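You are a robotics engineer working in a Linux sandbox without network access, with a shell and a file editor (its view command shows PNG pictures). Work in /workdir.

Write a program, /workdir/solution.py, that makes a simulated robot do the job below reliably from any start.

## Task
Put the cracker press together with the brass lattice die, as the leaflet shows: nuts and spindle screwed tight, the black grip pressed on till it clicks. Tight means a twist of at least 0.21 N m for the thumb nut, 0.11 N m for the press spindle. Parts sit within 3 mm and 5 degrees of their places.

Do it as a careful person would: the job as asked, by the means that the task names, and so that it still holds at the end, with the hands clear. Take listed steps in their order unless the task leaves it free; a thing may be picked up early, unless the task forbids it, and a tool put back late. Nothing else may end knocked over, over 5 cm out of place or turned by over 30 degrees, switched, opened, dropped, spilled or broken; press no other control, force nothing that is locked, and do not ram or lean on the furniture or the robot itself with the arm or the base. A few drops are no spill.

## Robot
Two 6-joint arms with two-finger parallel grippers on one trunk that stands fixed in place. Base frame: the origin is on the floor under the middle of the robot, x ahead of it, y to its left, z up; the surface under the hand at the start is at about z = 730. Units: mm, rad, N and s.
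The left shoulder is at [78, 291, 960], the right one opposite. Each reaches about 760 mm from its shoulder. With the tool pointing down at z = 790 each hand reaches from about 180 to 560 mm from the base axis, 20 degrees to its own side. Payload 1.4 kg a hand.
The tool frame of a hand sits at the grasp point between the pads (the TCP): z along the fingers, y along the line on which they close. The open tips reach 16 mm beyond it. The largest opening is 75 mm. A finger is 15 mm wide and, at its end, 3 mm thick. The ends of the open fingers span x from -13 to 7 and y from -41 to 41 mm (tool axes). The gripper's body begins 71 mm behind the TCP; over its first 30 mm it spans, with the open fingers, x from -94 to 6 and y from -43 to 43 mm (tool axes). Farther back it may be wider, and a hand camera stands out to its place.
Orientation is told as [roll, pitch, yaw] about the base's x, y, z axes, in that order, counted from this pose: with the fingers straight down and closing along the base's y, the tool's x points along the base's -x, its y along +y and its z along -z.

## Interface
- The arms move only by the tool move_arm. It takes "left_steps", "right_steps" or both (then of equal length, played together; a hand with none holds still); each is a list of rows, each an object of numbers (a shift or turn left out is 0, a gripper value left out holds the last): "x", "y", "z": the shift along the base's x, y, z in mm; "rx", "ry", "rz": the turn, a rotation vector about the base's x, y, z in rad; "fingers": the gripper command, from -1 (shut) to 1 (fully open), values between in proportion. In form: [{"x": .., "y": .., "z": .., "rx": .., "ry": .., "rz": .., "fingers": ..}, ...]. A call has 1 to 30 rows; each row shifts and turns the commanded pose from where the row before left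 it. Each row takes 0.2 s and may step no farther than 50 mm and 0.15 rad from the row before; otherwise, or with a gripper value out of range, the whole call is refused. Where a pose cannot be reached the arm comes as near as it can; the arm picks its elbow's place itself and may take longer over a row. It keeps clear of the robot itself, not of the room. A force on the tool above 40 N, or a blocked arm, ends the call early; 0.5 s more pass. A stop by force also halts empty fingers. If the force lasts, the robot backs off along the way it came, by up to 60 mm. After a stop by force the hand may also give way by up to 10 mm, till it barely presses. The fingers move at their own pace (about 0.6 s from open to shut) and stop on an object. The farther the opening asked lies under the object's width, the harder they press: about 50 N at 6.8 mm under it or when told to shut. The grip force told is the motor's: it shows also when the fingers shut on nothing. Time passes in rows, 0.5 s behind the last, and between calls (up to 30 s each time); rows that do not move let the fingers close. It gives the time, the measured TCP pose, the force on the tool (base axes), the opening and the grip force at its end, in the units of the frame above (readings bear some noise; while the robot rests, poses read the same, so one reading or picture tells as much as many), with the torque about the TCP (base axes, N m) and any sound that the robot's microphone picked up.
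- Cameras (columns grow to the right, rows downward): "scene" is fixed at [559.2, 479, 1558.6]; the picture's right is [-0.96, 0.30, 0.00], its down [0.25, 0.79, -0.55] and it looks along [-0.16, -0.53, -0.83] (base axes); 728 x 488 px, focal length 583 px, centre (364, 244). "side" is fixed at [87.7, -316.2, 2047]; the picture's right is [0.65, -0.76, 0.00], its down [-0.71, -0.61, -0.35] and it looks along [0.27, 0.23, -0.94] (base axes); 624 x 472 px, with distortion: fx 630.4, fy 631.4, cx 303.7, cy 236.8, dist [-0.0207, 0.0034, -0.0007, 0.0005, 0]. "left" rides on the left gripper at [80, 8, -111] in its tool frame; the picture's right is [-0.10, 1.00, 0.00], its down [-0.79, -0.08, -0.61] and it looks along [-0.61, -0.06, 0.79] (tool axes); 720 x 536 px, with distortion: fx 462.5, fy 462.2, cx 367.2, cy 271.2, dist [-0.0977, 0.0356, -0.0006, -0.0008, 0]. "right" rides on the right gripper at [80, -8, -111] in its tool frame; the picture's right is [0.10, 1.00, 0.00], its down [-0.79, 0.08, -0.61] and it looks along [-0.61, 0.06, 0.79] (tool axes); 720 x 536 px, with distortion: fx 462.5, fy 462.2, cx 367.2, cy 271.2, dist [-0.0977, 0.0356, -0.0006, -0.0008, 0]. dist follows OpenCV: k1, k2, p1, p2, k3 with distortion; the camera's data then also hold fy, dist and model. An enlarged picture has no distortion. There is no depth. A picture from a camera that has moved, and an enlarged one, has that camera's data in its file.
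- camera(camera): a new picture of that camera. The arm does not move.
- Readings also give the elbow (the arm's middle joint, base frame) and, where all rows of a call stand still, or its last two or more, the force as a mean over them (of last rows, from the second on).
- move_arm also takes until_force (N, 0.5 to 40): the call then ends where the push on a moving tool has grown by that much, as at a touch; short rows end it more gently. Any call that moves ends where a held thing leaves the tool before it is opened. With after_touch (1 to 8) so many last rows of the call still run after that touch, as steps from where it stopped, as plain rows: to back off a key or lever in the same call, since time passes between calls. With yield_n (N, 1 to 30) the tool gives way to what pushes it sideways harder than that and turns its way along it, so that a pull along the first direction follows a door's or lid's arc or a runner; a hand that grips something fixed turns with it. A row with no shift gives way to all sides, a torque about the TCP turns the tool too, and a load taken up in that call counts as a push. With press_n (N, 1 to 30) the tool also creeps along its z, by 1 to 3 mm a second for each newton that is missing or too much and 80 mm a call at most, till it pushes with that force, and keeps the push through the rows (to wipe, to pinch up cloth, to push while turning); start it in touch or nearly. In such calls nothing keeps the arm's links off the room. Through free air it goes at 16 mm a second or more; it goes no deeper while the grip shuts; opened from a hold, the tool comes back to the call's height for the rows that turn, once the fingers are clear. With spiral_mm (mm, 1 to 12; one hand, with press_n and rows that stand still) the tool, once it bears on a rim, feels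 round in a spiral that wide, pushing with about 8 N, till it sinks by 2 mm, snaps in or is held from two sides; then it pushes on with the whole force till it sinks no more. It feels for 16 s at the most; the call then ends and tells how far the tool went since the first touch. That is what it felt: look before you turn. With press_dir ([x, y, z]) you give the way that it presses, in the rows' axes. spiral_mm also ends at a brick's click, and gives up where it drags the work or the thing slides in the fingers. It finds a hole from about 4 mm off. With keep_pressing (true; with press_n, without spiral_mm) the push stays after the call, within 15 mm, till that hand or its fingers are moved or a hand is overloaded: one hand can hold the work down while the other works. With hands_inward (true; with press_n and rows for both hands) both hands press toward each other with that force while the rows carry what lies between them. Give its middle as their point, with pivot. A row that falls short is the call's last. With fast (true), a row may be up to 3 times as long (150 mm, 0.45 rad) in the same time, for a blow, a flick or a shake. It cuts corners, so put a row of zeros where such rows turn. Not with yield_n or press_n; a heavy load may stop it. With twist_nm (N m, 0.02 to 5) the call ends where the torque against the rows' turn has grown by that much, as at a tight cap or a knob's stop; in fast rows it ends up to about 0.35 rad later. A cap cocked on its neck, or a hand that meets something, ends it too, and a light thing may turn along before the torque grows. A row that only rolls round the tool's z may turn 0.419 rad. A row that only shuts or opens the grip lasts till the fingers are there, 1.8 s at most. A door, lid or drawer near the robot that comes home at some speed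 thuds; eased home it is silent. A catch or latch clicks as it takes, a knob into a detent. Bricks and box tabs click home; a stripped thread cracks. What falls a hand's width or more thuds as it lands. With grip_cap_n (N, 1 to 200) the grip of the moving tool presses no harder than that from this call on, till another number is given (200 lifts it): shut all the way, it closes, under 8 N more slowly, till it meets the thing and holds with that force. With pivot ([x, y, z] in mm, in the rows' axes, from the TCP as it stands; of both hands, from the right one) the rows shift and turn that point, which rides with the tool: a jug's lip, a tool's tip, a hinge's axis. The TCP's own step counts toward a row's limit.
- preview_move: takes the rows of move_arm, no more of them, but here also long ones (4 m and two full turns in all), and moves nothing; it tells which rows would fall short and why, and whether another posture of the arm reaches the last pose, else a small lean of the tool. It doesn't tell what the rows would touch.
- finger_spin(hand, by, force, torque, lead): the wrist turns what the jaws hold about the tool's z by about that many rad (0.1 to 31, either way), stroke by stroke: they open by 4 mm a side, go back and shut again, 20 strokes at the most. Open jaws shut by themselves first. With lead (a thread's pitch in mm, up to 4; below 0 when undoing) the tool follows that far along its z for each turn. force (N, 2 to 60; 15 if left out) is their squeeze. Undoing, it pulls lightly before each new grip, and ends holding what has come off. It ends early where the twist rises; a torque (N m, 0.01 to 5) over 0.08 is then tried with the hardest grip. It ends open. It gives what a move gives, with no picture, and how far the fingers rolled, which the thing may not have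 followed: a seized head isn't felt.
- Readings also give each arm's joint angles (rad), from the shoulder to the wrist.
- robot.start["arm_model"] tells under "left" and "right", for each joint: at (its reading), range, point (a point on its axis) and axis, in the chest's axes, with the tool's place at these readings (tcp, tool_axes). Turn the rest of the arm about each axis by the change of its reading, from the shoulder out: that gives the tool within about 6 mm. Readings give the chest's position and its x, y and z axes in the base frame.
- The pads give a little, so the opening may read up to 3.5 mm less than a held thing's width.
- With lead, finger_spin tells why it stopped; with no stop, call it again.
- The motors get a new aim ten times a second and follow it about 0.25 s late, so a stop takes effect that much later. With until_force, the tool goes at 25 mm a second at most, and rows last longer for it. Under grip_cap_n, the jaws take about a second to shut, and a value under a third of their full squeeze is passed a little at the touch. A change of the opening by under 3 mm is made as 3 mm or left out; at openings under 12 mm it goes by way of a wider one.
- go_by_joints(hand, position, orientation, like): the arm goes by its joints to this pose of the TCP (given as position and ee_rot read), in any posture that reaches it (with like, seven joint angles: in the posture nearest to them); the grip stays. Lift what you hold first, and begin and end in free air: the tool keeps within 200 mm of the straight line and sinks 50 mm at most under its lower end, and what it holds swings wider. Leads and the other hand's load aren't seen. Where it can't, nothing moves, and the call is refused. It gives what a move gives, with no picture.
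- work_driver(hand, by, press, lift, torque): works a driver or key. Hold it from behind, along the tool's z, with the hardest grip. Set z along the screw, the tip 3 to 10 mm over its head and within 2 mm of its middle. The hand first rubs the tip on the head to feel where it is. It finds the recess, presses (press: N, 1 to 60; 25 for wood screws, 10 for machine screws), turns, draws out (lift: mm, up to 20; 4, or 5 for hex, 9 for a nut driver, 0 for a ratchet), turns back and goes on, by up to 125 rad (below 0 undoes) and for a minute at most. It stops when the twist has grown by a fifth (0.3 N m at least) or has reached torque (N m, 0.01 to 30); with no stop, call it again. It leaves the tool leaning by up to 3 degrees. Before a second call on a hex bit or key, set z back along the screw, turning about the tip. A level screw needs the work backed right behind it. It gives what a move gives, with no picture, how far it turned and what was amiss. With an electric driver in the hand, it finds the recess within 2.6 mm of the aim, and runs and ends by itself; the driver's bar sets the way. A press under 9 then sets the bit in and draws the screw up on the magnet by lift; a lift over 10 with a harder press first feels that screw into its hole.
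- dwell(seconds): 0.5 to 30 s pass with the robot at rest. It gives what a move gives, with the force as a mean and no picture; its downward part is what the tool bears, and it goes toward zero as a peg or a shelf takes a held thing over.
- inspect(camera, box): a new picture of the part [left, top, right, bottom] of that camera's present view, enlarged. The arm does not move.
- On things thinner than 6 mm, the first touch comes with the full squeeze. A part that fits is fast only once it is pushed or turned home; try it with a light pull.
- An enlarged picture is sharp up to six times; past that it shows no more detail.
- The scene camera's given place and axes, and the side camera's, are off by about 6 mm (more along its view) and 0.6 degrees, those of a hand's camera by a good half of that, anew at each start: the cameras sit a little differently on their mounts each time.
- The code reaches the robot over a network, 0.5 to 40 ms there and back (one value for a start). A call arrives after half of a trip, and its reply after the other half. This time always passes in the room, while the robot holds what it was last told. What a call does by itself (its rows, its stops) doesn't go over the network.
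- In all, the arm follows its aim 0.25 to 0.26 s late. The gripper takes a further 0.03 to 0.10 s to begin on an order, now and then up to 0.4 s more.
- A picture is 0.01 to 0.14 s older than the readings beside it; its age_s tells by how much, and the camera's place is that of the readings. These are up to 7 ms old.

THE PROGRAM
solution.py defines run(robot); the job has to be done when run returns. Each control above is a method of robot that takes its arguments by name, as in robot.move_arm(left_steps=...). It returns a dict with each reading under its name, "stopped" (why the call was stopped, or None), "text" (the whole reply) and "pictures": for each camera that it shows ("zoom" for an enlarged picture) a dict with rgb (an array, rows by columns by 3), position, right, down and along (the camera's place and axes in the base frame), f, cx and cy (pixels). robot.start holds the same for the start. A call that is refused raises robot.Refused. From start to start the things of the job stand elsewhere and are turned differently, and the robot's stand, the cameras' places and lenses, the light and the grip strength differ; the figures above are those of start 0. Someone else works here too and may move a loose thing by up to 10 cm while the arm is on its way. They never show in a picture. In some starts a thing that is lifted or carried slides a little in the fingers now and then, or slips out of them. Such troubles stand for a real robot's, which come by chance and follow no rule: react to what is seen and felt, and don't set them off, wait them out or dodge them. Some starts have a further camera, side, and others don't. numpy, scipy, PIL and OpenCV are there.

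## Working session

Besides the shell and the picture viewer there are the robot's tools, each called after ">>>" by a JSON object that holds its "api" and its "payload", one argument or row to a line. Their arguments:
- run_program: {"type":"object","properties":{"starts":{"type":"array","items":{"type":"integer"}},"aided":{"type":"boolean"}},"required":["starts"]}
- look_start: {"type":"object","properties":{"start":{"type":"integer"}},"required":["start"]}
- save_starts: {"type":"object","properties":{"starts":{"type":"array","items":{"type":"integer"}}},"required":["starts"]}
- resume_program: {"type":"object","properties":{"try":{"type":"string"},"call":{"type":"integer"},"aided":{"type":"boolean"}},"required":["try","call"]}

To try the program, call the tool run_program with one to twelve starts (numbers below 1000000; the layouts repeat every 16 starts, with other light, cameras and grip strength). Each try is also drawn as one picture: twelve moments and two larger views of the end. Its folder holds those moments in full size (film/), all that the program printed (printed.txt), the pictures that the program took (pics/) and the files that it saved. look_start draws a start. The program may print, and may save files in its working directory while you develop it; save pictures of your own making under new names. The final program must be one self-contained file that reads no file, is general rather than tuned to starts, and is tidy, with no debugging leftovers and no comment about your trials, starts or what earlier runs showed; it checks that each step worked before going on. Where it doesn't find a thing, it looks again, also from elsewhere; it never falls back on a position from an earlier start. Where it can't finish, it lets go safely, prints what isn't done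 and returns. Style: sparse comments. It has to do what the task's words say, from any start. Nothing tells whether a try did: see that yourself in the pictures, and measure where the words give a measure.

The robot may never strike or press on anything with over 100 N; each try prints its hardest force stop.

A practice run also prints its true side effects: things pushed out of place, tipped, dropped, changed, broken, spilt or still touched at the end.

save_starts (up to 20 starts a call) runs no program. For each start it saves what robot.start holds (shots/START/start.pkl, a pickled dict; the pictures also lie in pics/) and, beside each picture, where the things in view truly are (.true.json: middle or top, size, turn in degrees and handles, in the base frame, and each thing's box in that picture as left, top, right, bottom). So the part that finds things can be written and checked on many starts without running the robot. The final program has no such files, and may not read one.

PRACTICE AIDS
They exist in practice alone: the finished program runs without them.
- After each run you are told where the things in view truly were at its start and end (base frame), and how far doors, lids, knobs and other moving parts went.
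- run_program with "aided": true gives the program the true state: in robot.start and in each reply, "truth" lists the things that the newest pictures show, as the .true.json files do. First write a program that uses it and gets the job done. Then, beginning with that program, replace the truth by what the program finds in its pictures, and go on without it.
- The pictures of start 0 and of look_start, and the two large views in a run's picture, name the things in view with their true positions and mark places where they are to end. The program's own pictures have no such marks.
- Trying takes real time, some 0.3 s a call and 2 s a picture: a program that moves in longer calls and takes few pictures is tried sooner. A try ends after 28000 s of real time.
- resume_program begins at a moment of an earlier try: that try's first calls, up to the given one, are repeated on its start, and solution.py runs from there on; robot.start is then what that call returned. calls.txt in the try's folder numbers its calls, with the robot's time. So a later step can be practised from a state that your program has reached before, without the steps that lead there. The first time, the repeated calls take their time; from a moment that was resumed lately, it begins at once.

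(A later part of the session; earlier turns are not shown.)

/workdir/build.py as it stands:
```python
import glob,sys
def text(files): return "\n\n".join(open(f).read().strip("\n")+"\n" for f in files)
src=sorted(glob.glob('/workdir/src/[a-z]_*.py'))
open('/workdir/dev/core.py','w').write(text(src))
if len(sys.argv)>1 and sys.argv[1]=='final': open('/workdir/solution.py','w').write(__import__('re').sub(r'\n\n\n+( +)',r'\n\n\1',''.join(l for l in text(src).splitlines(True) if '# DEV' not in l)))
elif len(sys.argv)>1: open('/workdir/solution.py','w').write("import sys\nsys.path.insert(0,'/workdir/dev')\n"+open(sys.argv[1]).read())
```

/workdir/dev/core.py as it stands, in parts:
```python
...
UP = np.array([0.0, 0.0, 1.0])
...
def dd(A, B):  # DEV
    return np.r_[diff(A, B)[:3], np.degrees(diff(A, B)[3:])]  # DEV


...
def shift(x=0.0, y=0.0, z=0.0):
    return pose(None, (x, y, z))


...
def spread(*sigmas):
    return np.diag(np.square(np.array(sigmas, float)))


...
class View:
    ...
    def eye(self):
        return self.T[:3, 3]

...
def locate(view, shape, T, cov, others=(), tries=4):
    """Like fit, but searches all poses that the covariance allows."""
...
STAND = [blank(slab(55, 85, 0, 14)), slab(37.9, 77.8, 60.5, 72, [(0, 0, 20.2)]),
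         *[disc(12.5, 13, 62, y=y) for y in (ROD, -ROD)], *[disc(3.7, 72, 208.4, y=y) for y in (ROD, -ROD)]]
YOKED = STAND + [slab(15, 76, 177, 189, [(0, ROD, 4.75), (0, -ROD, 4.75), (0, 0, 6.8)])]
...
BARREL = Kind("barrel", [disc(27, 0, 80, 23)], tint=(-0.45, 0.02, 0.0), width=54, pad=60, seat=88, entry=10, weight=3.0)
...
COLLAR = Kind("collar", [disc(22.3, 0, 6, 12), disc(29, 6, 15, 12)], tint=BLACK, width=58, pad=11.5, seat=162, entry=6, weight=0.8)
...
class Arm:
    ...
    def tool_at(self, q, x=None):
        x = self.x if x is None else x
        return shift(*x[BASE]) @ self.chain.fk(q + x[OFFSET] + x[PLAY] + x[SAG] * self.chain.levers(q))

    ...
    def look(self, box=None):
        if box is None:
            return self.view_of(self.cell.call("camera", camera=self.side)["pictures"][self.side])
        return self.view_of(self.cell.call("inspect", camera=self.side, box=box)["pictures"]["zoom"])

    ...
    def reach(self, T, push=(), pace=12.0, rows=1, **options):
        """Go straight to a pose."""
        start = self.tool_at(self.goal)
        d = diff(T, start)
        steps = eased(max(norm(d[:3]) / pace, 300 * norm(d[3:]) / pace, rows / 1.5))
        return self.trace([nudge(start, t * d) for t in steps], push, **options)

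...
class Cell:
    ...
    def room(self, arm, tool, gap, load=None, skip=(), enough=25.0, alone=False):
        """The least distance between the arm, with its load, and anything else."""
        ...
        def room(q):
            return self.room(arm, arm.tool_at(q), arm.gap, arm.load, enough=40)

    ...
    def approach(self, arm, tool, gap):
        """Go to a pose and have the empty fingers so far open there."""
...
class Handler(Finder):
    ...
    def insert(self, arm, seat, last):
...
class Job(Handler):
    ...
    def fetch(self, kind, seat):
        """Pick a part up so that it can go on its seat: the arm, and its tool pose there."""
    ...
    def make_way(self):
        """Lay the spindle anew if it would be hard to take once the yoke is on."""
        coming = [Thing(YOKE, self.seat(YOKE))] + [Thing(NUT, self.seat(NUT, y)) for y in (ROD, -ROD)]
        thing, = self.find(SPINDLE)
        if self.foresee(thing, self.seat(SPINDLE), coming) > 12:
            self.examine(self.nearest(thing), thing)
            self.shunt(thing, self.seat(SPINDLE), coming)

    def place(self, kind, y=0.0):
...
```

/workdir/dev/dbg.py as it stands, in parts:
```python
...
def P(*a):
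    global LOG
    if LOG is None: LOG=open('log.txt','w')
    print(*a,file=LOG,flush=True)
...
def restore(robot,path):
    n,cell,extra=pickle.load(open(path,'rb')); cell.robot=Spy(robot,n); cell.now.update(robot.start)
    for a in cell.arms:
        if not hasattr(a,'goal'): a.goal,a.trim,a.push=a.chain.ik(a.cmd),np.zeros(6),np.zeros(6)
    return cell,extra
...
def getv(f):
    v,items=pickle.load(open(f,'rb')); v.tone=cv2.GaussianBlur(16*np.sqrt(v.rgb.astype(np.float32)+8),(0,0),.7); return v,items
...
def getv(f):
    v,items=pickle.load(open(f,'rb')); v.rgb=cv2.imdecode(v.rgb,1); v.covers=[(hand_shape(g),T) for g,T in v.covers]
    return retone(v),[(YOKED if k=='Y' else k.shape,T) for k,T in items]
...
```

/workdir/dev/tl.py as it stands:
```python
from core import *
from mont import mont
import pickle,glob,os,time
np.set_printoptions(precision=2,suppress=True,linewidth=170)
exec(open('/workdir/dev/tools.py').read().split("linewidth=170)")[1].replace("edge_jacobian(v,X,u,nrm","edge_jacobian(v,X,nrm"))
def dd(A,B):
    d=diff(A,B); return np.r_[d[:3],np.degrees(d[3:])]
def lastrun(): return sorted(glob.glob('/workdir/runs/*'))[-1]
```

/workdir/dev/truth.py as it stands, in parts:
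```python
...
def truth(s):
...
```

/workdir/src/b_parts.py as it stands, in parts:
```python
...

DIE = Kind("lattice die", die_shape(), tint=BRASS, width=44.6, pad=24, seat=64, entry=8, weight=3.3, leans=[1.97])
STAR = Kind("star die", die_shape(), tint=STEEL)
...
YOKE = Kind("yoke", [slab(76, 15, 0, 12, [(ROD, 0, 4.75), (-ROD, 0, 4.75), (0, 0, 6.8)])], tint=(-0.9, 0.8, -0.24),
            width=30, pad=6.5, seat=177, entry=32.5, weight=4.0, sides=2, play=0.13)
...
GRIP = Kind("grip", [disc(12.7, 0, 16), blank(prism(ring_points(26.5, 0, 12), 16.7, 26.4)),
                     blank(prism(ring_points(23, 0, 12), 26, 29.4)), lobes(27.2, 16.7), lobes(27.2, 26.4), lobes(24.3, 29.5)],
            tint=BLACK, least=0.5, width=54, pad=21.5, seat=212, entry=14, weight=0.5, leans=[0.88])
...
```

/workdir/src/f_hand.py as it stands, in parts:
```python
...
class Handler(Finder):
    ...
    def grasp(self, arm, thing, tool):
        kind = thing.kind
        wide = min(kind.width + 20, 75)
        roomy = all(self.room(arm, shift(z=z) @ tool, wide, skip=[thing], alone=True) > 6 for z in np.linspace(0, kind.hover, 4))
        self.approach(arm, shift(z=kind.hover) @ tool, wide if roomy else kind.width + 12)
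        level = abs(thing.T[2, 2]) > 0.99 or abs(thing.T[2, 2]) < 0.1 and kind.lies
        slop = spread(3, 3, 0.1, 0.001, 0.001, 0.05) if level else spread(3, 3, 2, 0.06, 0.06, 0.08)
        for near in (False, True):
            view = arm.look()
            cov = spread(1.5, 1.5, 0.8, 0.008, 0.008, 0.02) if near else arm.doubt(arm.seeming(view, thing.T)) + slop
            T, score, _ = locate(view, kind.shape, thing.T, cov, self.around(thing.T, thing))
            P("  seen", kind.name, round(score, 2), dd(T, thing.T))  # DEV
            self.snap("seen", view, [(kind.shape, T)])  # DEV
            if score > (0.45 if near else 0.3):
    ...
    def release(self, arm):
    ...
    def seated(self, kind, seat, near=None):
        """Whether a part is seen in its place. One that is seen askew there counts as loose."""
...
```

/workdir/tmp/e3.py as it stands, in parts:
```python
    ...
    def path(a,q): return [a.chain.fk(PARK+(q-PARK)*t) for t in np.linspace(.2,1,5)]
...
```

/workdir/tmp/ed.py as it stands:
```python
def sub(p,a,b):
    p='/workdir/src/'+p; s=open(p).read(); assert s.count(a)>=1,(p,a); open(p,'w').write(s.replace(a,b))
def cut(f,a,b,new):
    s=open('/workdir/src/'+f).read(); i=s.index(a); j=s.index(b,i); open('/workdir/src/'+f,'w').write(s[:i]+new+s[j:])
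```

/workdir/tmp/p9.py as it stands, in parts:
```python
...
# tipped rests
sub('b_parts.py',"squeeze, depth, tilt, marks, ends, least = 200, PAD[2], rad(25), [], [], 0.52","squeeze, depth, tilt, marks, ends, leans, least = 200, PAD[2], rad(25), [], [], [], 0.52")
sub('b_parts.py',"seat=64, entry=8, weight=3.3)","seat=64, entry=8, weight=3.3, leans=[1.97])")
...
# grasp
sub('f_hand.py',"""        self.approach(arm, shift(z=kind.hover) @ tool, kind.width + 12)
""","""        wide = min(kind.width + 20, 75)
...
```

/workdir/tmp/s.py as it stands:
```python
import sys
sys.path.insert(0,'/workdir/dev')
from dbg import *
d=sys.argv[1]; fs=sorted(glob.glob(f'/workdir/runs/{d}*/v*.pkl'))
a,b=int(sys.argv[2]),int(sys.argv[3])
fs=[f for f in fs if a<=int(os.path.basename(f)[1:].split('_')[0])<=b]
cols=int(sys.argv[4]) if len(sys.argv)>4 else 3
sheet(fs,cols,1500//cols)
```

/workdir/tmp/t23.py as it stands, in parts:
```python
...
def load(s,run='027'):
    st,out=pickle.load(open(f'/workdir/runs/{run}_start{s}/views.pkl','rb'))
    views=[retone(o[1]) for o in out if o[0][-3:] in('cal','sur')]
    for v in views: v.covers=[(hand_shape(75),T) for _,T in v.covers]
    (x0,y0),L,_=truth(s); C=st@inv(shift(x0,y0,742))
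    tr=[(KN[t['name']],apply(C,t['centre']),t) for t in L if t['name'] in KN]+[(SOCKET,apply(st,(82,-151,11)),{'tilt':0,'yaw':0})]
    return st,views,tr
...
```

```bash
cd /workdir && cat > tmp/t42.py <<'E'
import sys; sys.path.insert(0,'/workdir/dev')
from dbg import *
np.set_printoptions(precision=1,suppress=True,linewidth=200)
d=f'/workdir/runs/{sys.argv[1]}/'
n,job,_=pickle.load(open(d+'ck_18.pkl','rb')); st=job.stand
marks=[(int(l.split()[2]),int(l.split()[1])) for l in open(d+'log.txt') if l.startswith('CHECK')]
n5=[m[0] for m in marks if m[1]==6][0]; n8=[m[0] for m in marks if m[1]==8][0]
last=None
for f in sorted(glob.glob(d+'v*.pkl')):
    i=int(os.path.basename(f)[1:5]); step=max(m[1] for m in marks if m[0]<=i)
    if i<n5-6 or 'seen' in f: continue
    if 'gauge' in f and last==(step,'g') and i%3: continue
    last=(step,'g' if 'gauge' in f else '')
    v,items=getv(f)
    if norm(v.eye[:2]-st[:2,3])>330: continue
    S=YOKED if i>n8-5 else STAND
    out=[]
    for k in (BARREL,COLLAR):
        oth=[(S,st)]+[(o.shape,st@shift(z=o.seat)) for o in (BARREL,COLLAR) if o is not k]
        T0=st@shift(z=k.seat)
        T,s,_=locate(v,k.shape,T0,spread(1.5,1.5,.5,.015,.015,.001),oth)
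        out.append(f'{k.name} {s:.2f} {(T@shift(z=k.height/2)-T0@shift(z=k.height/2))[:3,3]} {dd(T,T0)[3:5]}')
    print(step,os.path.basename(f)[:-4],(v.eye-st[:3,3]).round(),*out)
E
python3 tmp/t42.py 043_start51 | head -70
```

```text
5 v0182_load [-103.   92.  239.] barrel 0.74 [-0.8  0.5  0.1] [-0.2 -0.2] collar 0.69 [-0.6  0.6 -0.2] [ 0.3 -0.3]
5 v0184_load [-102.   92.  239.] barrel 0.72 [-0.7  0.6  0.1] [-0.1 -0.1] collar 0.67 [-0.9  1.  -0.8] [0.4 0.1]
7 v0188_seated [-101.   93.  266.] barrel 0.62 [-0.8  0.7 -0. ] [-0.2 -0.2] collar 0.56 [-1.3  1.4 -0.6] [-0.   0.6]
7 v0209_load [-174. -150.   83.] barrel 0.35 [-2.2  2.  -0. ] [0.2 0.1] collar 0.00 [0. 0. 0.] [0. 0.]
7 v0213_load [   4. -140.  281.] barrel 0.00 [0. 0. 0.] [0. 0.] collar 0.21 [-0.9  0.2 -0.1] [-0.1  0.3]
7 v0221_load [   8. -142.  249.] barrel 0.73 [ 1.   1.2 -0. ] [-0.2 -0.2] collar 0.16 [-0.9 -0.6 -0.1] [0.  0.1]
7 v0224_load [   7. -141.  224.] barrel 0.77 [-0.5  1.3 -0. ] [-0.2 -0.1] collar 0.54 [-1.9  1.6  0.3] [-0.1 -0.6]
8 v0228_seated [   6. -142.  254.] barrel 0.56 [-1.   0.2 -0. ] [-0.1 -0.2] collar 0.44 [-1.7  1.1  0.1] [ 0.  -0.3]
8 v0251_load [-216.  -69.  100.] barrel 0.00 [0. 0. 0.] [0. 0.] collar 0.00 [0. 0. 0.] [0. 0.]
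8 v0253_load [-113.  141.  292.] barrel 0.73 [-1.5  2.1 -0.3] [-0.9 -0.8] collar 0.72 [-1.1  1.6 -0.2] [-0.2 -0.2]
8 v0258_load [-113.  139.  270.] barrel 0.58 [-0.5  0.4  0. ] [ 0.1 -0.4] collar 0.71 [-0.8  1.  -0.2] [ 0.1 -0.3]
8 v0260_load [-112.  139.  265.] barrel 0.70 [-1.5  2.  -0.2] [-0.8 -0.8] collar 0.76 [-0.7  1.6 -0.3] [ 0.  -0.3]
8 v0262_load [-112.  139.  261.] barrel 0.69 [-0.7  0.5 -0. ] [ 0.1 -0.3] collar 0.75 [-0.9  1.3 -0.3] [-0.  -0.2]
8 v0264_load [-111.  140.  261.] barrel 0.72 [-1.5  2.  -0.3] [-0.8 -0.7] collar 0.74 [-0.9  1.4 -0.3] [-0.2 -0.2]
9 v0268_seated [-109.  141.  298.] barrel 0.64 [-0.2  0.2 -0. ] [ 0. -0.] collar 0.75 [-1.1  1.8 -0.3] [-0.2 -0.2]
9 v0273_gauge [-100.  -31.  192.] barrel 0.00 [0. 0. 0.] [0. 0.] collar 0.57 [-1.3  0.6 -0.4] [-0.4 -0.6]
9 v0294_gauge [-101.  -30.  172.] barrel 0.57 [-0.4  0.6 -0. ] [-0.1 -0.1] collar 0.73 [-2.5  1.  -0.1] [0.1 0.4]
9 v0342_gauge [-101.  -30.  167.] barrel 0.62 [-0.4  0.6 -0. ] [-0.2 -0.1] collar 0.72 [-1.2  1.3 -0.1] [ 0.5 -0.2]
10 v0403_load [  34. -152.   96.] barrel 0.61 [-1.6 -0.3 -0.3] [0.1 0.2] collar 0.00 [0. 0. 0.] [0. 0.]
10 v0405_load [-117. -136.  291.] barrel 0.69 [-1.   0.8 -0. ] [-0.  -0.1] collar 0.68 [-1.1  2.9  0.3] [-0.5  0.4]
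10 v0409_load [-119. -136.  268.] barrel 0.68 [-1.2  0.8  0. ] [-0.  -0.2] collar 0.68 [-1.2  2.7  0.3] [-0.6  0.4]
10 v0411_load [-118. -136.  263.] barrel 0.74 [-1.4  0.5 -0. ] [-0.  -0.1] collar 0.68 [-1.3  2.6  0.3] [-0.5  0.4]
10 v0413_load [-117. -136.  257.] barrel 0.72 [-1.3  0.3 -0.1] [-0.1 -0.1] collar 0.69 [-1.1  2.5  0.3] [-0.5  0.4]
11 v0417_seated [-116. -138.  296.] barrel 0.71 [-0.8  1.1 -0. ] [-0.1  0. ] collar 0.65 [-1.   2.8  0.3] [-0.5  0.4]
11 v0422_gauge [  34. -187.  193.] barrel 0.00 [0. 0. 0.] [0. 0.] collar 0.62 [-1.6 -0.1 -0. ] [-0.1 -0.3]
11 v0444_gauge [  34. -191.  172.] barrel 0.69 [-0.1  0.5 -0. ] [-0.1 -0. ] collar 0.58 [-0.3 -0.1 -0.4] [ 0.3 -0. ]
11 v0468_gauge [  35. -192.  170.] barrel 0.73 [ 0. -0. -0.] [0. 0.] collar 0.59 [-0.5  0.1 -0.5] [ 0.4 -0.1]
11 v0543_gauge [  38. -193.  169.] barrel 0.74 [ 0.   0.2 -0. ] [-0.  0.] collar 0.59 [-0.4 -0.  -0.5] [ 0.4 -0.1]
11 v0567_gauge [  39. -194.  168.] barrel 0.74 [ 0.  -0.1 -0. ] [0. 0.] collar 0.57 [-0.6  0.  -0.5] [ 0.5 -0.1]
12 v0574_gauge [  41. -192.  188.] barrel 0.62 [-0.2  0.7 -0. ] [-0.2 -0.1] collar 0.59 [-1.5 -0.3 -0.1] [ 0.  -0.1]
12 v0615_gauge [  37. -196.  167.] barrel 0.76 [-0.7 -0.1  0. ] [-0.  0.] collar 0.56 [-1.  -0.2 -0.2] [0.2 0.1]
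13 v0623_gauge [-103.  -30.  185.] barrel 0.00 [0. 0. 0.] [0. 0.] collar 0.65 [-2.6  1.2  0.1] [ 0.1 -0. ]
14 v0714_gauge [  40. -194.  187.] barrel 0.39 [ 0.1  0.2 -0. ] [-0. -0.] collar 0.54 [-1.5 -0.1 -0. ] [ 0.1 -0.1]
14 v0756_gauge [  38. -195.  168.] barrel 0.76 [-0.4  0.1 -0. ] [-0.  -0.1] collar 0.57 [-0.7  0.1 -0.4] [ 0.2 -0. ]
15 v1027_load [ -96. -242.  172.] barrel 0.00 [0. 0. 0.] [0. 0.] collar 0.00 [0. 0. 0.] [0. 0.]
15 v1030_load [-110.  -52.  158.] barrel 0.00 [0. 0. 0.] [0. 0.] collar 0.67 [-1.7  3.  -0.1] [0.  0.5]
15 v1035_load [-109.  -52.  133.] barrel 0.49 [-1.4  1.8 -0.2] [-0.6 -0.5] collar 0.50 [-2.1  3.8 -0.1] [ 0.4 -0.4]
15 v1037_load [-105.  -51.  125.] barrel 0.88 [-1.9  2.3 -0.8] [ 0.3 -0.2] collar 0.54 [-2.4  3.5 -0.1] [ 0.4 -0.5]
16 v1041_seated [-103.  -54.  177.] barrel 0.00 [0. 0. 0.] [0. 0.] collar 0.00 [0. 0. 0.] [0. 0.]
16 v1047_gauge [-128.  -72.  234.] barrel 0.00 [0. 0. 0.] [0. 0.] collar 0.53 [-0.6  2.7  0.3] [-0.4  0.2]
16 v1197_gauge [-121.  -78.  206.] barrel 0.65 [-0.7  0.9 -0. ] [-0.1 -0.1] collar 0.72 [-1.7  1.5  0.2] [0.  0.6]
17 v1291_load [ -92. -220.   99.] barrel 0.00 [0. 0. 0.] [0. 0.] collar 0.00 [0. 0. 0.] [0. 0.]
17 v1293_load [-111.  -93.  308.] barrel 0.00 [0. 0. 0.] [0. 0.] collar 0.09 [0.  0.1 0. ] [0. 0.]
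17 v1300_load [-111.  -95.  285.] barrel 0.00 [0. 0. 0.] [0. 0.] collar 0.79 [-1.1  2.8  0.2] [-0.4  0.5]
17 v1302_load [-108.  -93.  275.] barrel 0.00 [0. 0. 0.] [0. 0.] collar 0.78 [-0.9  2.9  0.2] [-0.4  0.4]
17 v1304_load [-110.  -90.  273.] barrel 0.00 [0. 0. 0.] [0. 0.] collar 0.14 [-0.2  0.1 -0. ] [-0. -0.]
18 v1308_seated [-108.  -95.  302.] barrel 0.00 [0. 0. 0.] [0. 0.] collar 0.06 [ 0.1 -0.   0. ] [0. 0.]
```

```bash
cd /workdir && cat > tmp/p10.py <<'E'
from ed import *
sub('b_parts.py',"width=44.6, pad=24,","width=44.6, pad=26,")
cut('f_hand.py',"        wide = min(kind.width + 20, 75)","        level = abs(thing.T",'''        wide = kind is GRIP and all(self.room(arm, shift(z=z) @ tool, 75, skip=[thing], alone=True) > 6 for z in (0, 15, 30))
        self.approach(arm, shift(z=kind.hover) @ tool, 75 if wide else kind.width + 12)
''')
E
cd tmp && python3 p10.py && cd .. && grep CHECKPOINT runs/043_start51/log.txt | head -9; cat > tmp/e7.py <<'E'
import os; os.environ['OPENBLAS_NUM_THREADS']='1'
from dbg import *
import traceback,dbg,core
np.set_printoptions(precision=2,suppress=True,linewidth=200)
def state(j):
    t=j.robot.truth
    return ' | '.join(f"{k.split()[-1]} {t[k]['centre']} {t[k].get('tilt')}" for k in ('press stand','lattice die','sealing ring','press barrel','piston','barrel collar','press yoke') if k in t and t[k]['centre'][2]>800)
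def run(robot):
    cv2.setNumThreads(1); s=os.getcwd().split('start')[-1]
    j,_=restore(robot,f'/workdir/runs/043_start{s}/ck_05.pkl')
    try:
        seat=j.seat(COLLAR); arm,last=j.fetch(COLLAR,seat); j.insert(arm,seat,last); P('IN',state(j)); P(j.robot.truth['barrel collar'])
        T=arm.tool_at(arm.goal)
        for d in ((1,0),(0,1),(-1,0),(0,-1),(0,0)):
            for m in (5,10):
                arm.reach(shift(m*d[0],m*d[1],0)@T,-1.5*UP,rows=4); arm.look(); P('PUSH',d,m,dd(arm.tool,T)[:3],state(j))
        j.release(arm); arm.look(); P('REL',state(j)); j.seated(COLLAR,seat,arm)
        j.make_way(); j.place(YOKE); P('YOKE',state(j))
    except Exception: P(traceback.format_exc())
E
python3 build.py tmp/e7.py
```

```text
CHECKPOINT 00 0 t 0.0
CHECKPOINT 01 40 t 60.1
CHECKPOINT 02 68 t 113.0
CHECKPOINT 03 97 t 145.0
CHECKPOINT 04 133 t 186.3
CHECKPOINT 05 156 t 214.0
CHECKPOINT 06 188 t 248.5
CHECKPOINT 07 188 t 248.5
CHECKPOINT 08 228 t 300.6
```

>>> {"api": "resume_program", "payload": {
  "try": "043_start51",
  "call": 156,
  "aided": true
}}

```text
start 51: the program ran to its end; ended at 315 s after 94 calls; force stops 0; side effects: none; picture: runs/044_start51/film.png
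truly, at the start (base frame, mm): lattice die middle [474.0, 311.0, 759.0], turned -90.0 degrees; sealing ring middle [311.0, 147.0, 746.0], turned -28.0 degrees; press barrel middle [590.0, 93.0, 782.0], turned 94.0 degrees; piston middle [390.0, 150.0, 767.0], turned 84.0 degrees; barrel collar middle [540.0, 174.0, 749.0], turned 2.0 degrees; press yoke middle [330.0, 8.0, 748.0], turned 80.0 degrees; thumb nut middle [335.0, -163.0, 749.0], turned -136.0 degrees; thumb nut middle [598.0, -14.0, 749.0], turned -80.0 degrees; press spindle middle [410.0, -134.0, 756.0], turned -112.0 degrees; hand grip middle [526.0, -136.0, 757.0], turned 102.0 degrees; star die middle [350.0, 265.0, 759.0], turned -90.0 degrees; press stand middle [485.0, 25.0, 847.0], turned -90.0 degrees; orange t-shirt middle [560.0, -428.0, 752.0], its own corners (two of the hem, then the upper outer ends) [[583.0, -479.0, 733.0], [554.0, -424.0, 732.0], [622.0, -396.0, 731.0], [445.0, -472.0, 731.0]], the middle of its top edge [525.0, -383.0, 732.0], 22% lying open; folded teal t-shirt middle [443.0, -727.0, 761.0], turned -89.0 degrees; folded teal t-shirt middle [454.0, -734.0, 740.0], turned -91.0 degrees; plywood work board middle [570.0, 25.0, 747.0], turned -90.0 degrees
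truly, at the end (base frame, mm): lattice die middle [484.0, 26.0, 823.0], turned -99.0 degrees; sealing ring middle [484.0, 26.0, 826.0], turned 1.0 degrees; press barrel middle [484.0, 26.0, 870.0], turned 124.0 degrees; piston middle [484.0, 26.0, 865.0], turned 76.0 degrees; barrel collar middle [485.0, 24.0, 911.0], turned -21.0 degrees; press yoke middle [485.0, 24.0, 925.0], turned 90.0 degrees; thumb nut middle [335.0, -163.0, 749.0], turned -136.0 degrees; thumb nut middle [598.0, -14.0, 749.0], turned -80.0 degrees; press spindle middle [407.0, -133.0, 756.0], turned 159.0 degrees; hand grip middle [526.0, -136.0, 757.0], turned 102.0 degrees; press stand middle [485.0, 25.0, 847.0], turned -90.0 degrees; plywood work board middle [570.0, 25.0, 747.0], turned -90.0 degrees; leaflet middle [734.0, 25.0, 875.0], turned -90.0 degrees; star die middle [350.0, 265.0, 759.0], turned -90.0 degrees
```

```bash
cd /workdir && grep -v LAG runs/044_start51/log.txt | cut -c1-330
```

```text
examine collar 0.96 [57, 148, 8, 0] gone []
plan collar left 2.1 [30. 30.]
  seen collar 0.7 [-0.31  0.02 -1.67  0.1   0.22 -0.06]
  at [-0.47 -0.78 -1.32 -0.11 -0.01  0.11]
  seen collar 0.61 [ 0.35 -2.71 -0.46  0.26  0.38 -0.  ]
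  at [ 0.29  0.16 -0.01 -0.    0.12 -0.14]
  gap collar 55.4 52.5
  load collar 0.55 0.55 0 [-0.37 -0.59 -0.08  0.11 -0.1  -0.06] 55.4
  load collar 0.67 0.67 0.72 [-0.36 -0.26  0.21 -0.02 -0.07  0.01] 55.4
  load collar 0.68 0.68 0.71 [ 0.3  -0.18  0.26  0.03  0.02 -0.01] 55.4
    err [-1.11 -0.15 -0.98  0.18  0.26 -0.13] [ 1.4 -0.9  2.2]
  load collar 0.66 0.66 0.71 [ 0.08  0.03 -0.03 -0.04 -0.01  0.02] 55.4
    err [-1.13 -0.21 -0.96  0.19  0.21 -0.22] [-0.4  0.7  0.9]
IN stand [485.0, 25.0, 847.0] 0 | die [484.0, 26.0, 823.0] 0 | ring [484.0, 26.0, 826.0] 0 | barrel [484.0, 26.0, 870.0] 0 | piston [483.0, 25.0, 865.0] 0 | collar [482.0, 26.0, 912.0] 0
{'name': 'barrel collar', 'centre': [482.0, 26.0, 912.0], 'size': [58.0, 58.0, 15.0], 'yaw': -21.0, 'tilt': 0, 'foot_top_z': [904.0, 919.0]}
PUSH (1, 0) 5 [ 2.9  -0.01 -1.12] stand [485.0, 25.0, 847.0] 0 | die [484.0, 26.0, 823.0] 0 | ring [484.0, 26.0, 826.0] 0 | barrel [484.0, 26.0, 870.0] 0 | piston [483.0, 25.0, 865.0] 0 | collar [485.0, 25.0, 912.0] 0
PUSH (1, 0) 10 [ 4.85  0.42 -0.74] stand [485.0, 25.0, 847.0] 0 | die [484.0, 26.0, 823.0] 0 | ring [484.0, 26.0, 826.0] 0 | barrel [485.0, 26.0, 870.0] 1 | piston [484.0, 25.0, 865.0] 0 | collar [487.0, 25.0, 912.0] 1
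PUSH (0, 1) 5 [ 1.66  2.92 -0.48] stand [485.0, 25.0, 847.0] 0 | die [484.0, 26.0, 823.0] 0 | ring [484.0, 26.0, 826.0] 0 | barrel [484.0, 26.0, 870.0] 0 | piston [484.0, 25.0, 865.0] 0 | collar [484.0, 27.0, 912.0] 1
PUSH (0, 1) 10 [ 0.97  4.8  -0.66] stand [485.0, 25.0, 847.0] 0 | die [484.0, 26.0, 823.0] 0 | ring [484.0, 26.0, 826.0] 1 | barrel [484.0, 27.0, 870.0] 1 | piston [484.0, 26.0, 865.0] 0 | collar [484.0, 29.0, 912.0] 1
PUSH (-1, 0) 5 [-1.98  0.13 -0.9 ] stand [485.0, 25.0, 847.0] 0 | die [484.0, 26.0, 823.0] 0 | ring [484.0, 26.0, 826.0] 0 | barrel [484.0, 26.0, 870.0] 0 | piston [484.0, 26.0, 865.0] 0 | collar [483.0, 28.0, 912.0] 1
PUSH (-1, 0) 10 [-4.1  -0.18 -0.7 ] stand [485.0, 25.0, 847.0] 0 | die [484.0, 26.0, 823.0] 0 | ring [484.0, 26.0, 826.0] 1 | barrel [483.0, 26.0, 870.0] 1 | piston [484.0, 26.0, 865.0] 0 | collar [481.0, 27.0, 912.0] 2
PUSH (0, -1) 5 [-0.29 -1.96 -0.98] stand [485.0, 25.0, 847.0] 0 | die [484.0, 26.0, 823.0] 0 | ring [484.0, 26.0, 826.0] 0 | barrel [484.0, 26.0, 870.0] 0 | piston [484.0, 26.0, 865.0] 0 | collar [484.0, 25.0, 912.0] 1
PUSH (0, -1) 10 [-0.71 -4.85 -0.51] stand [485.0, 25.0, 847.0] 0 | die [484.0, 26.0, 823.0] 0 | ring [484.0, 26.0, 826.0] 0 | barrel [484.0, 26.0, 870.0] 1 | piston [484.0, 26.0, 865.0] 0 | collar [484.0, 23.0, 912.0] 1
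PUSH (0, 0) 5 [ 0.95 -0.85 -0.69] stand [485.0, 25.0, 847.0] 0 | die [484.0, 26.0, 823.0] 0 | ring [484.0, 26.0, 826.0] 0 | barrel [484.0, 26.0, 870.0] 0 | piston [484.0, 26.0, 865.0] 0 | collar [484.0, 24.0, 912.0] 1
PUSH (0, 0) 10 [ 0.95 -0.76 -0.79] stand [485.0, 25.0, 847.0] 0 | die [484.0, 26.0, 823.0] 0 | ring [484.0, 26.0, 826.0] 0 | barrel [484.0, 26.0, 870.0] 0 | piston [484.0, 26.0, 865.0] 0 | collar [484.0, 24.0, 912.0] 1
REL stand [485.0, 25.0, 847.0] 0 | die [484.0, 26.0, 823.0] 0 | ring [484.0, 26.0, 826.0] 0 | barrel [484.0, 26.0, 870.0] 0 | piston [484.0, 26.0, 865.0] 0 | collar [485.0, 24.0, 911.0] 0
  seated collar 0.7 [ 0.25 -0.65 -0.74 -0.09  0.14 -0.  ]
examine yoke 0.82 [-155, -15, 6, 0] gone []
plan yoke right 7.9 [40. 40.]
  seen yoke 0.88 [ 0.86  1.55  0.35  0.35 -0.11  0.1 ]
  at [ 1.5   0.68  1.75  0.38 -0.17  0.06]
  seen yoke 0.87 [-1.13  0.44  0.46 -0.08  0.02  0.2 ]
  at [ 1.41  1.16  0.87  0.2  -0.08  0.13]
  gap yoke 29.9 52.8
  load yoke 0.85 0.85 0 [-0.37  0.5   1.02  0.04  0.05  0.18] 29.9
  load yoke 0.84 0.84 0.8 [-0.33  0.05  0.1  -0.28  0.05  0.11] 29.9
  load yoke 0.85 0.85 0.91 [-0.06  0.31  0.14 -0.03 -0.21  0.08] 29.9
    err [ 0.79 -0.61 32.29  0.51 -0.62 -0.28] [3.8 1.6 1. ]
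  load yoke 0.83 0.83 0.83 [-0.35 -0.23 -0.2  -0.07  0.08  0.17] 29.9
    err [ 0.7   0.1  28.95 -0.16 -0.58 -0.19] [ 2.   0.4 -2.9]
  load yoke 0.75 0.75 0.7 [ 0.24 -0.06 -0.32  0.14 -0.01 -0.19] 29.9
    err [ 1.62 -0.71  0.99 -0.11 -1.04 -0.1 ] [ 1.9  1.1 -1.4]
  seated yoke 0.89 [-0.25 -0.2  -0.35  0.01  0.44  0.03]
YOKE stand [485.0, 25.0, 847.0] 0 | die [484.0, 26.0, 823.0] 0 | ring [484.0, 26.0, 826.0] 0 | barrel [484.0, 26.0, 870.0] 0 | piston [484.0, 26.0, 865.0] 0 | collar [485.0, 24.0, 911.0] 0 | yoke [485.0, 24.0, 925.0] 0
```

```bash
cd /workdir && cat > tmp/ctx.sh <<'E'
# ctx.sh RUN pattern before after
grep -v "piece\|stroke\|    grip" /workdir/runs/$1/log.txt | grep -B$3 -A$4 "$2" | cut -c1-190
E
chmod +x tmp/ctx.sh; tmp/ctx.sh 043_start63 "STOP 893" 16 22; echo ......; tmp/ctx.sh 043_start63 "STOP 1242" 12 16
```

```text
      LAG 876 [-7.78  6.55  8.9 ] [-2.1  2.3  3.7] [ 1.09  0.96  1.29  0.75  1.48 -1.73]
      LAG 877 [-6.93  5.13  8.67] [-2.3  3.2  2.7] [ 1.09  0.97  1.27  0.75  1.47 -1.74]
      LAG 878 [-5.85  3.13 10.98] [ 1.  -2.5  4.9] [ 1.09  0.96  1.28  0.74  1.47 -1.74]
      LAG 879 [-5.33  2.31 11.25] [ 0.4 -1.8  5.3] [ 1.09  0.96  1.28  0.74  1.47 -1.74]
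  at [-1.06 -0.42  1.03 -0.15  0.04 -0.09]
      LAG 880 [-5.83  4.71  9.55] [-1.  -1.3  5.3] [ 1.09  0.97  1.28  0.75  1.47 -1.74]
  gap spindle 27.0 60.4
      LAG 881 [-7.19  6.21 -9.86] [ 3.1 -4.1 -4.4] [ 1.09  0.88  1.24  0.88  1.47 -1.75]
  load spindle 0.5 0.5 0 [ 0.92 -0.1  -1.08  0.   -0.3   0.52] 27.0
      LAG 886 [-4.11  4.37 -8.42] [ 0.4 -0.1  0.7] [ 0.74  0.33  2.26 -1.04  1.88  0.04]
  load spindle 0.59 0.59 0.65 [-0.59  1.34  0.14  0.   -0.03  0.03] 27.0
      LAG 888 [-3.26  4.83 -8.68] [ 0.4  0.6 -0.9] [ 0.75  0.38  2.27 -1.1   1.89  0.05]
      LAG 889 [ -4.63   6.69 -12.98] [-1.2  1.9  0. ] [ 0.75  0.4   2.27 -1.11  1.88  0.05]
      LAG 890 [ -4.08   5.73 -11.44] [-2.7  3.3 -0.2] [ 0.75  0.4   2.25 -1.11  1.88  0.05]
  load spindle 0.68 0.68 0.74 [ 0.07 -0.12  0.01 -0.    0.03  0.12] 27.0
    err [-0.42  0.49 21.56 -0.44 -0.65  0.39] [0.9 0.2 0.9]
   STOP 893 move_arm stopped in row 23 (left hand): the force on the tool passed its limit at 40 N (the readings are from after the stop); the commanded pose is now the measured one
TROUBLE stopped in row 23 (left hand): the force on the tool passed its limit at 40 N (the readings are from after the stop); the commanded pose is now the measured one 893 1547.1
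      LAG 894 [ -1.64   1.13 -17.5 ] [ 0.1 -0.4 -2.8] [ 0.75  0.34  2.23 -1.01  1.88  0.06]
  load spindle 0.5 0.5 0 [ 0.44 -1.55  0.22  0.   -0.12 -0.24] 26.6
survey [('ar die', 0.72, -133, 240, 17, 0), ('grip', 0.87, 100, -216, 15, 0), ('socket', 0.72, 81, -150, 11, 0), ('pindle', 1.0, -150, 11, 17, 89)]
examine spindle 0.48 [-147, 8, 14, 90] gone []
plan spindle right 1.5 [ 9.01 85.  ]
      LAG 933 [2.85 5.42 7.01] [-0.6 -0.1  1.2] [0.88 0.91 1.2  1.11 1.74 0.09]
  seen spindle 0.55 [-1.14  1.58  0.29  0.02  0.03  1.59]
      LAG 937 [2.99 6.64 7.68] [1.  1.5 2.9] [0.88 0.98 1.28 0.96 1.74 0.07]
      LAG 938 [3.4  8.13 9.17] [3.8 6.  2. ] [0.88 0.98 1.28 0.96 1.74 0.07]
      LAG 939 [2.8  8.83 9.08] [1.1 2.6 3. ] [0.88 0.98 1.28 0.96 1.74 0.07]
      LAG 940 [2.43 8.95 8.88] [0.7 3.  3.1] [0.88 0.98 1.28 0.96 1.74 0.07]
      LAG 941 [2.12 9.34 9.08] [-1.3 -1.6  2.9] [0.88 0.98 1.28 0.96 1.74 0.07]
  at [ 0.12  1.16  1.82 -0.08 -0.03  0.52]
  seen spindle 0.49 [ 0.94 -0.2   0.11 -0.1   0.1  -0.07]
      LAG 943 [0.97 8.95 8.53] [-2.6 -1.5  2.5] [0.88 0.98 1.28 0.96 1.74 0.07]
      LAG 944 [ 0.62 10.55  9.6 ] [0.  0.5 3.8] [0.88 0.98 1.28 0.96 1.74 0.07]
      LAG 945 [-0.01 11.34 10.49] [-1.2 -0.2  2.4] [0.87 0.98 1.27 0.97 1.73 0.08]
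      LAG 946 [-0.53 11.02 10.23] [-3.  -2.8  3.5] [0.87 0.98 1.27 0.97 1.73 0.08]
  at [-0.29  0.87  1.39  0.13  0.47 -0.03]
      LAG 947 [ 0.57 10.62  9.73] [-2.5 -1.2  3. ] [0.87 0.98 1.27 0.96 1.74 0.08]
  gap spindle 27.0 59.7
......
  load grip 0.67 0.67 0.61 [ 0.01 -0.4   0.08 -0.04  0.11 -0.01] 52.9
    err [-2.54  0.97 14.05  0.18  0.08  1.03] [4.2 2.8 4.4]
  load grip 0.69 0.69 0.47 [ 0.18  0.23 -0.24  0.04  0.   -0.09] 52.9
    err [ 0.44  2.43  4.94 -0.88  0.63  0.69] [-3.1 -2.4 -1.5]
  load grip 0.7 0.7 0.51 [ 0.37  0.02  0.05 -0.01  0.2  -0.08] 52.9
    err [ 1.45  0.27 -0.8  -1.56  0.17  0.36] [3.1 2.  3.7]
  seated grip 0.57 [  1.88  -0.55  -0.47  -0.24   0.36 -22.33]
===== 18 press the grip home
CHECKPOINT 18 1230 t 2130.7
      LAG 1239 [ 4.83 10.82 17.06] [5.4 2.  4.8] [ 0.43  0.66  0.96  1.12  0.91 -1.02]
  press 8 [ 1.9  1.6 11.7] [ 3.37  1.87 -0.73  0.91 -1.65  0.37] []
  press 13 [ 1.4  2.5 16.1] [ 9.99  4.11 -3.99  1.52 -3.07  0.46] []
   STOP 1242 move_arm stopped in row 6 (right hand): the arm was blocked (hand on something outside); the commanded pose is now the measured one
      LAG 1243 [ -6.13  -8.04 -13.08] [-4.7 -2.4 -3.1] [ 0.43  0.72  0.78  1.3   0.94 -1.01]
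TROUBLE stopped in row 6 (right hand): the arm was blocked (hand on something outside); the commanded pose is now the measured one 1244 2151.1
      LAG 1262 [ 5.77  4.62 16.67] [3.6 1.2 6.8] [ 0.43  0.66  0.95  1.12  0.91 -1.02]
  press 8 [ 2.6  0.9 11.8] [ 0.25  0.5  -0.26  0.44 -0.08  0.2 ] []
  press 13 [ 1.1  0.6 16.1] [ 1.58  2.81 -2.5   0.68 -0.72  0.25] []
  press 18 [ 0.6  1.6 22.1] [ 2.94  2.69 -7.12  0.57 -0.73  0.26] ['snap']
      LAG 1267 [  1.56   2.93 -10.05] [-7.  -1.  -3.4] [ 0.43  0.7   0.82  1.21  0.9  -1.02]
END 1271 2195.9 93.014410146
```

```bash
cd /workdir && tmp/ctx.sh 043_start61 "STOP 1051" 14 52
```

```text
      LAG 1021 [ 7.26 -8.   -0.22] [ 0.9 -5.  -0.8] [ 0.58  0.28  2.08 -0.13  2.67  0.61]
      LAG 1023 [ 7.56 -8.8  -0.52] [-0.1 -0.5  0.1] [ 0.57  0.28  2.09 -0.14  2.66  0.6 ]
===== 15 start the spindle
CHECKPOINT 15 1026 t 1785.8
examine spindle 0.47 [45, -247, 14, 90] gone []
plan spindle right 1.9 [ 9.01 85.  ]
  seen spindle 0.54 [-0.69 -0.69 -0.02 -0.03 -0.   -0.41]
      LAG 1040 [ 6.19 -6.42  7.71] [ 2.5 -1.7  2.3] [-0.24  1.24  0.78  1.15  1.45  0.5 ]
      LAG 1041 [ 4.53 -6.77  4.95] [ 5.2 -1.9 -1.5] [-0.25  1.24  0.77  1.16  1.45  0.5 ]
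  at [ 1.1  -0.9   0.04 -0.18  0.36 -0.18]
  seen spindle 0.52 [ 0.65  1.73 -0.15  0.11  0.12  0.25]
  at [ 1.91 -2.45  0.97 -0.24  0.04 -0.16]
      LAG 1050 [ 5.84 -6.    4.03] [ 3.  -1.   0.7] [-0.24  1.24  0.76  1.16  1.45  0.5 ]
  gap spindle 26.9 49.7
   STOP 1051 move_arm stopped in row 7 (right hand): the held thing left the tool; the commanded pose is now the measured one
TROUBLE stopped in row 7 (right hand): the held thing left the tool; the commanded pose is now the measured one 1051 1814.1
      LAG 1056 [ 8.65 -1.89 -2.39] [1.2 0.2 0.8] [-0.43 -0.08  1.74  1.19  1.57  0.01]
  seated spindle 0.11 [-0.03  0.46 -2.02 -0.92  0.07  0.  ]
  seated spindle 0.14 [-0.01 -0.01 -0.37  0.26 -0.16  0.  ]
  seated spindle 0.16 [-0.06 -0.46  0.98  1.29 -0.21  0.  ]
  seated spindle 0.11 [ 0.08 -0.07 -0.06  0.   -0.09  0.  ]
      LAG 1078 [ 8.35  0.67 -4.31] [ 5.1 -2.5  2.2] [0.57 0.74 1.14 0.75 1.56 0.06]
survey [('ar die', 0.78, -137, 239, 17, 0), ('grip', 0.87, -153, -247, 15, 0), ('socket', 0.74, 83, -149, 11, 0), ('pindle', 0.48, 83, -214, 14, 90)]
examine spindle 0.45 [81, -214, 14, 90] gone []
plan spindle right 3.2 [15. 90.]
  seen spindle 0.48 [ 1.19 -0.8  -0.02 -0.03 -0.03 -2.05]
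      LAG 1104 [-0.02 -1.12  9.24] [-3.5  0.4  2.4] [-0.19  1.17  0.91  0.92  1.39  0.59]
  at [ 0.01  0.79  0.97  0.12  0.08 -0.  ]
  seen spindle 0.55 [ 0.39  1.57 -0.41  0.14  0.14  0.07]
      LAG 1106 [-1.03 -3.46  9.57] [-0.8  0.3  4.2] [-0.19  1.17  0.9   0.92  1.39  0.59]
      LAG 1107 [-0.81 -3.12 10.9 ] [-7.3  0.9  2.8] [-0.19  1.18  0.9   0.93  1.39  0.59]
      LAG 1108 [-0.88 -3.19 12.09] [-4.6 -0.6  4.4] [-0.19  1.18  0.89  0.93  1.39  0.59]
      LAG 1109 [-0.97 -3.12 12.99] [-4.1 -0.5  4.5] [-0.19  1.18  0.89  0.93  1.39  0.59]
  at [-0.12 -0.32  1.37  0.02  0.14 -0.02]
      LAG 1110 [ 0.53 -3.62 12.99] [-3.4  0.   3.7] [-0.19  1.18  0.89  0.92  1.39  0.59]
  gap spindle 26.9 50.0
      LAG 1111 [-4.12 -1.69 -9.25] [-11.5   2.6  -1.5] [-0.19  1.13  0.8   1.08  1.39  0.58]
  load spindle 0.45 0.59 0 [-1.65  0.18  1.43 -0.    1.07 -0.16] 26.9
      LAG 1113 [-2.41 -0.74 -9.08] [ 0.9 -0.5 -1. ] [ 0.42  0.12  2.59 -1.17  1.62  0.  ]
  load spindle 0.61 0.61 0.62 [ 0.39  0.58 -0.16 -0.01 -0.06 -0.38] 26.9
      LAG 1115 [-2.1  -0.6  -9.07] [-0.9  0.3  0.3] [ 0.41  0.19  2.6  -1.25  1.61  0.01]
      LAG 1116 [-3.05  0.2  -9.08] [0.2 0.8 0. ] [ 0.41  0.2   2.61 -1.27  1.62  0.01]
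  load spindle 0.64 0.64 0.48 [-0.15 -0.24 -0.26 -0.    0.05 -0.09] 26.9
    err [ 1.69  0.32 23.51  0.63 -0.93 -0.03] [-0.2 -0.3 -1.8]
   STOP 1119 move_arm stopped in row 24 (right hand): the force on the tool passed its limit at 40 N (the readings are from after the stop); the commanded pose is now the measured one
TROUBLE stopped in row 24 (right hand): the force on the tool passed its limit at 40 N (the readings are from after the stop); the commanded pose is now the measured one 1119 1932.8
      LAG 1120 [ -2.07  -0.42 -14.45] [ 0.3 -0.1 -3.5] [ 0.4   0.11  2.57 -1.12  1.6   0.01]
  load spindle 0.44 0.44 0 [ 2.25 -0.23  2.01  0.01  0.44  0.2 ] 26.9
      LAG 1139 [ 7.59 -2.88 -7.11] [-7.1  2.4 -3.1] [0.34 1.   0.56 1.45 1.55 0.05]
survey [('ar die', 0.78, -137, 240, 17, 0), ('grip', 0.87, -152, -247, 15, 0), ('socket', 0.74, 83, -149, 11, 0), ('pindle', 1.0, -152, 5, 16, 89)]
examine spindle 0.43 [-151, 3, 14, 90] gone []
plan spindle right 1.3 [12.48 80.  ]
  seen spindle 0.49 [-0.41  1.82  0.07  0.02  0.01  0.37]
      LAG 1168 [2.7  2.54 9.76] [-3.1 -2.2  4. ] [ 0.69  0.82  1.63  0.86  1.75 -0.06]
      LAG 1169 [ 2.92  3.31 11.25] [-0.8  0.5  5.2] [ 0.69  0.82  1.63  0.86  1.75 -0.06]
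  at [ 0.23  0.85  1.95  0.07 -0.01 -0.08]
  seen spindle 0.53 [ 0.11  0.39  0.44  0.02 -0.02 -0.53]
      LAG 1171 [ 3.24  4.55 12.23] [0.3 1.1 5.8] [ 0.69  0.81  1.63  0.86  1.75 -0.06]
      LAG 1172 [ 3.41  4.7  12.29] [0.1 1.  4.9] [ 0.69  0.81  1.63  0.86  1.75 -0.06]
      LAG 1173 [ 3.6   4.65 12.15] [0.8 1.9 5.5] [ 0.69  0.81  1.63  0.86  1.75 -0.06]
      LAG 1174 [ 3.77  4.61 12.01] [0.6 0.3 5.7] [ 0.69  0.81  1.63  0.86  1.75 -0.06]
  at [ 0.53  0.37  1.61  0.13 -0.07  0.32]
      LAG 1175 [ 1.97  4.41 10.31] [-3.2 -2.   4.7] [ 0.69  0.82  1.63  0.87  1.75 -0.05]
  gap spindle 26.9 50.1
  load spindle 0.53 0.53 0 [-0.62  0.43  0.31  0.07  0.59 -0.38] 26.9
  load spindle 0.23 0.55 0.7 [ 3.08  0.16  4.7   0.   -2.73 -0.12] 26.9
      LAG 1181 [ -4.37   0.4  -11.54] [-1.  -0.5 -0.8] [ 0.39  0.04  2.45 -0.71  1.62  0.03]
```

```bash
cd /workdir; ls runs/043_start63 | grep -v "pkl" ; sed -n '891,895p' runs/043_start63/calls.txt | cut -c1-700; python3 tmp/s.py 043_start63 886 900 2
```

```text
calls.txt
film
film.png
log.txt
pics
printed.txt
solution.py
891 1541.8 s move_arm
892 1541.8 s camera
893 1547.1 s move_arm
894 1549.0 s move_arm
895 1556.0 s move_arm
```

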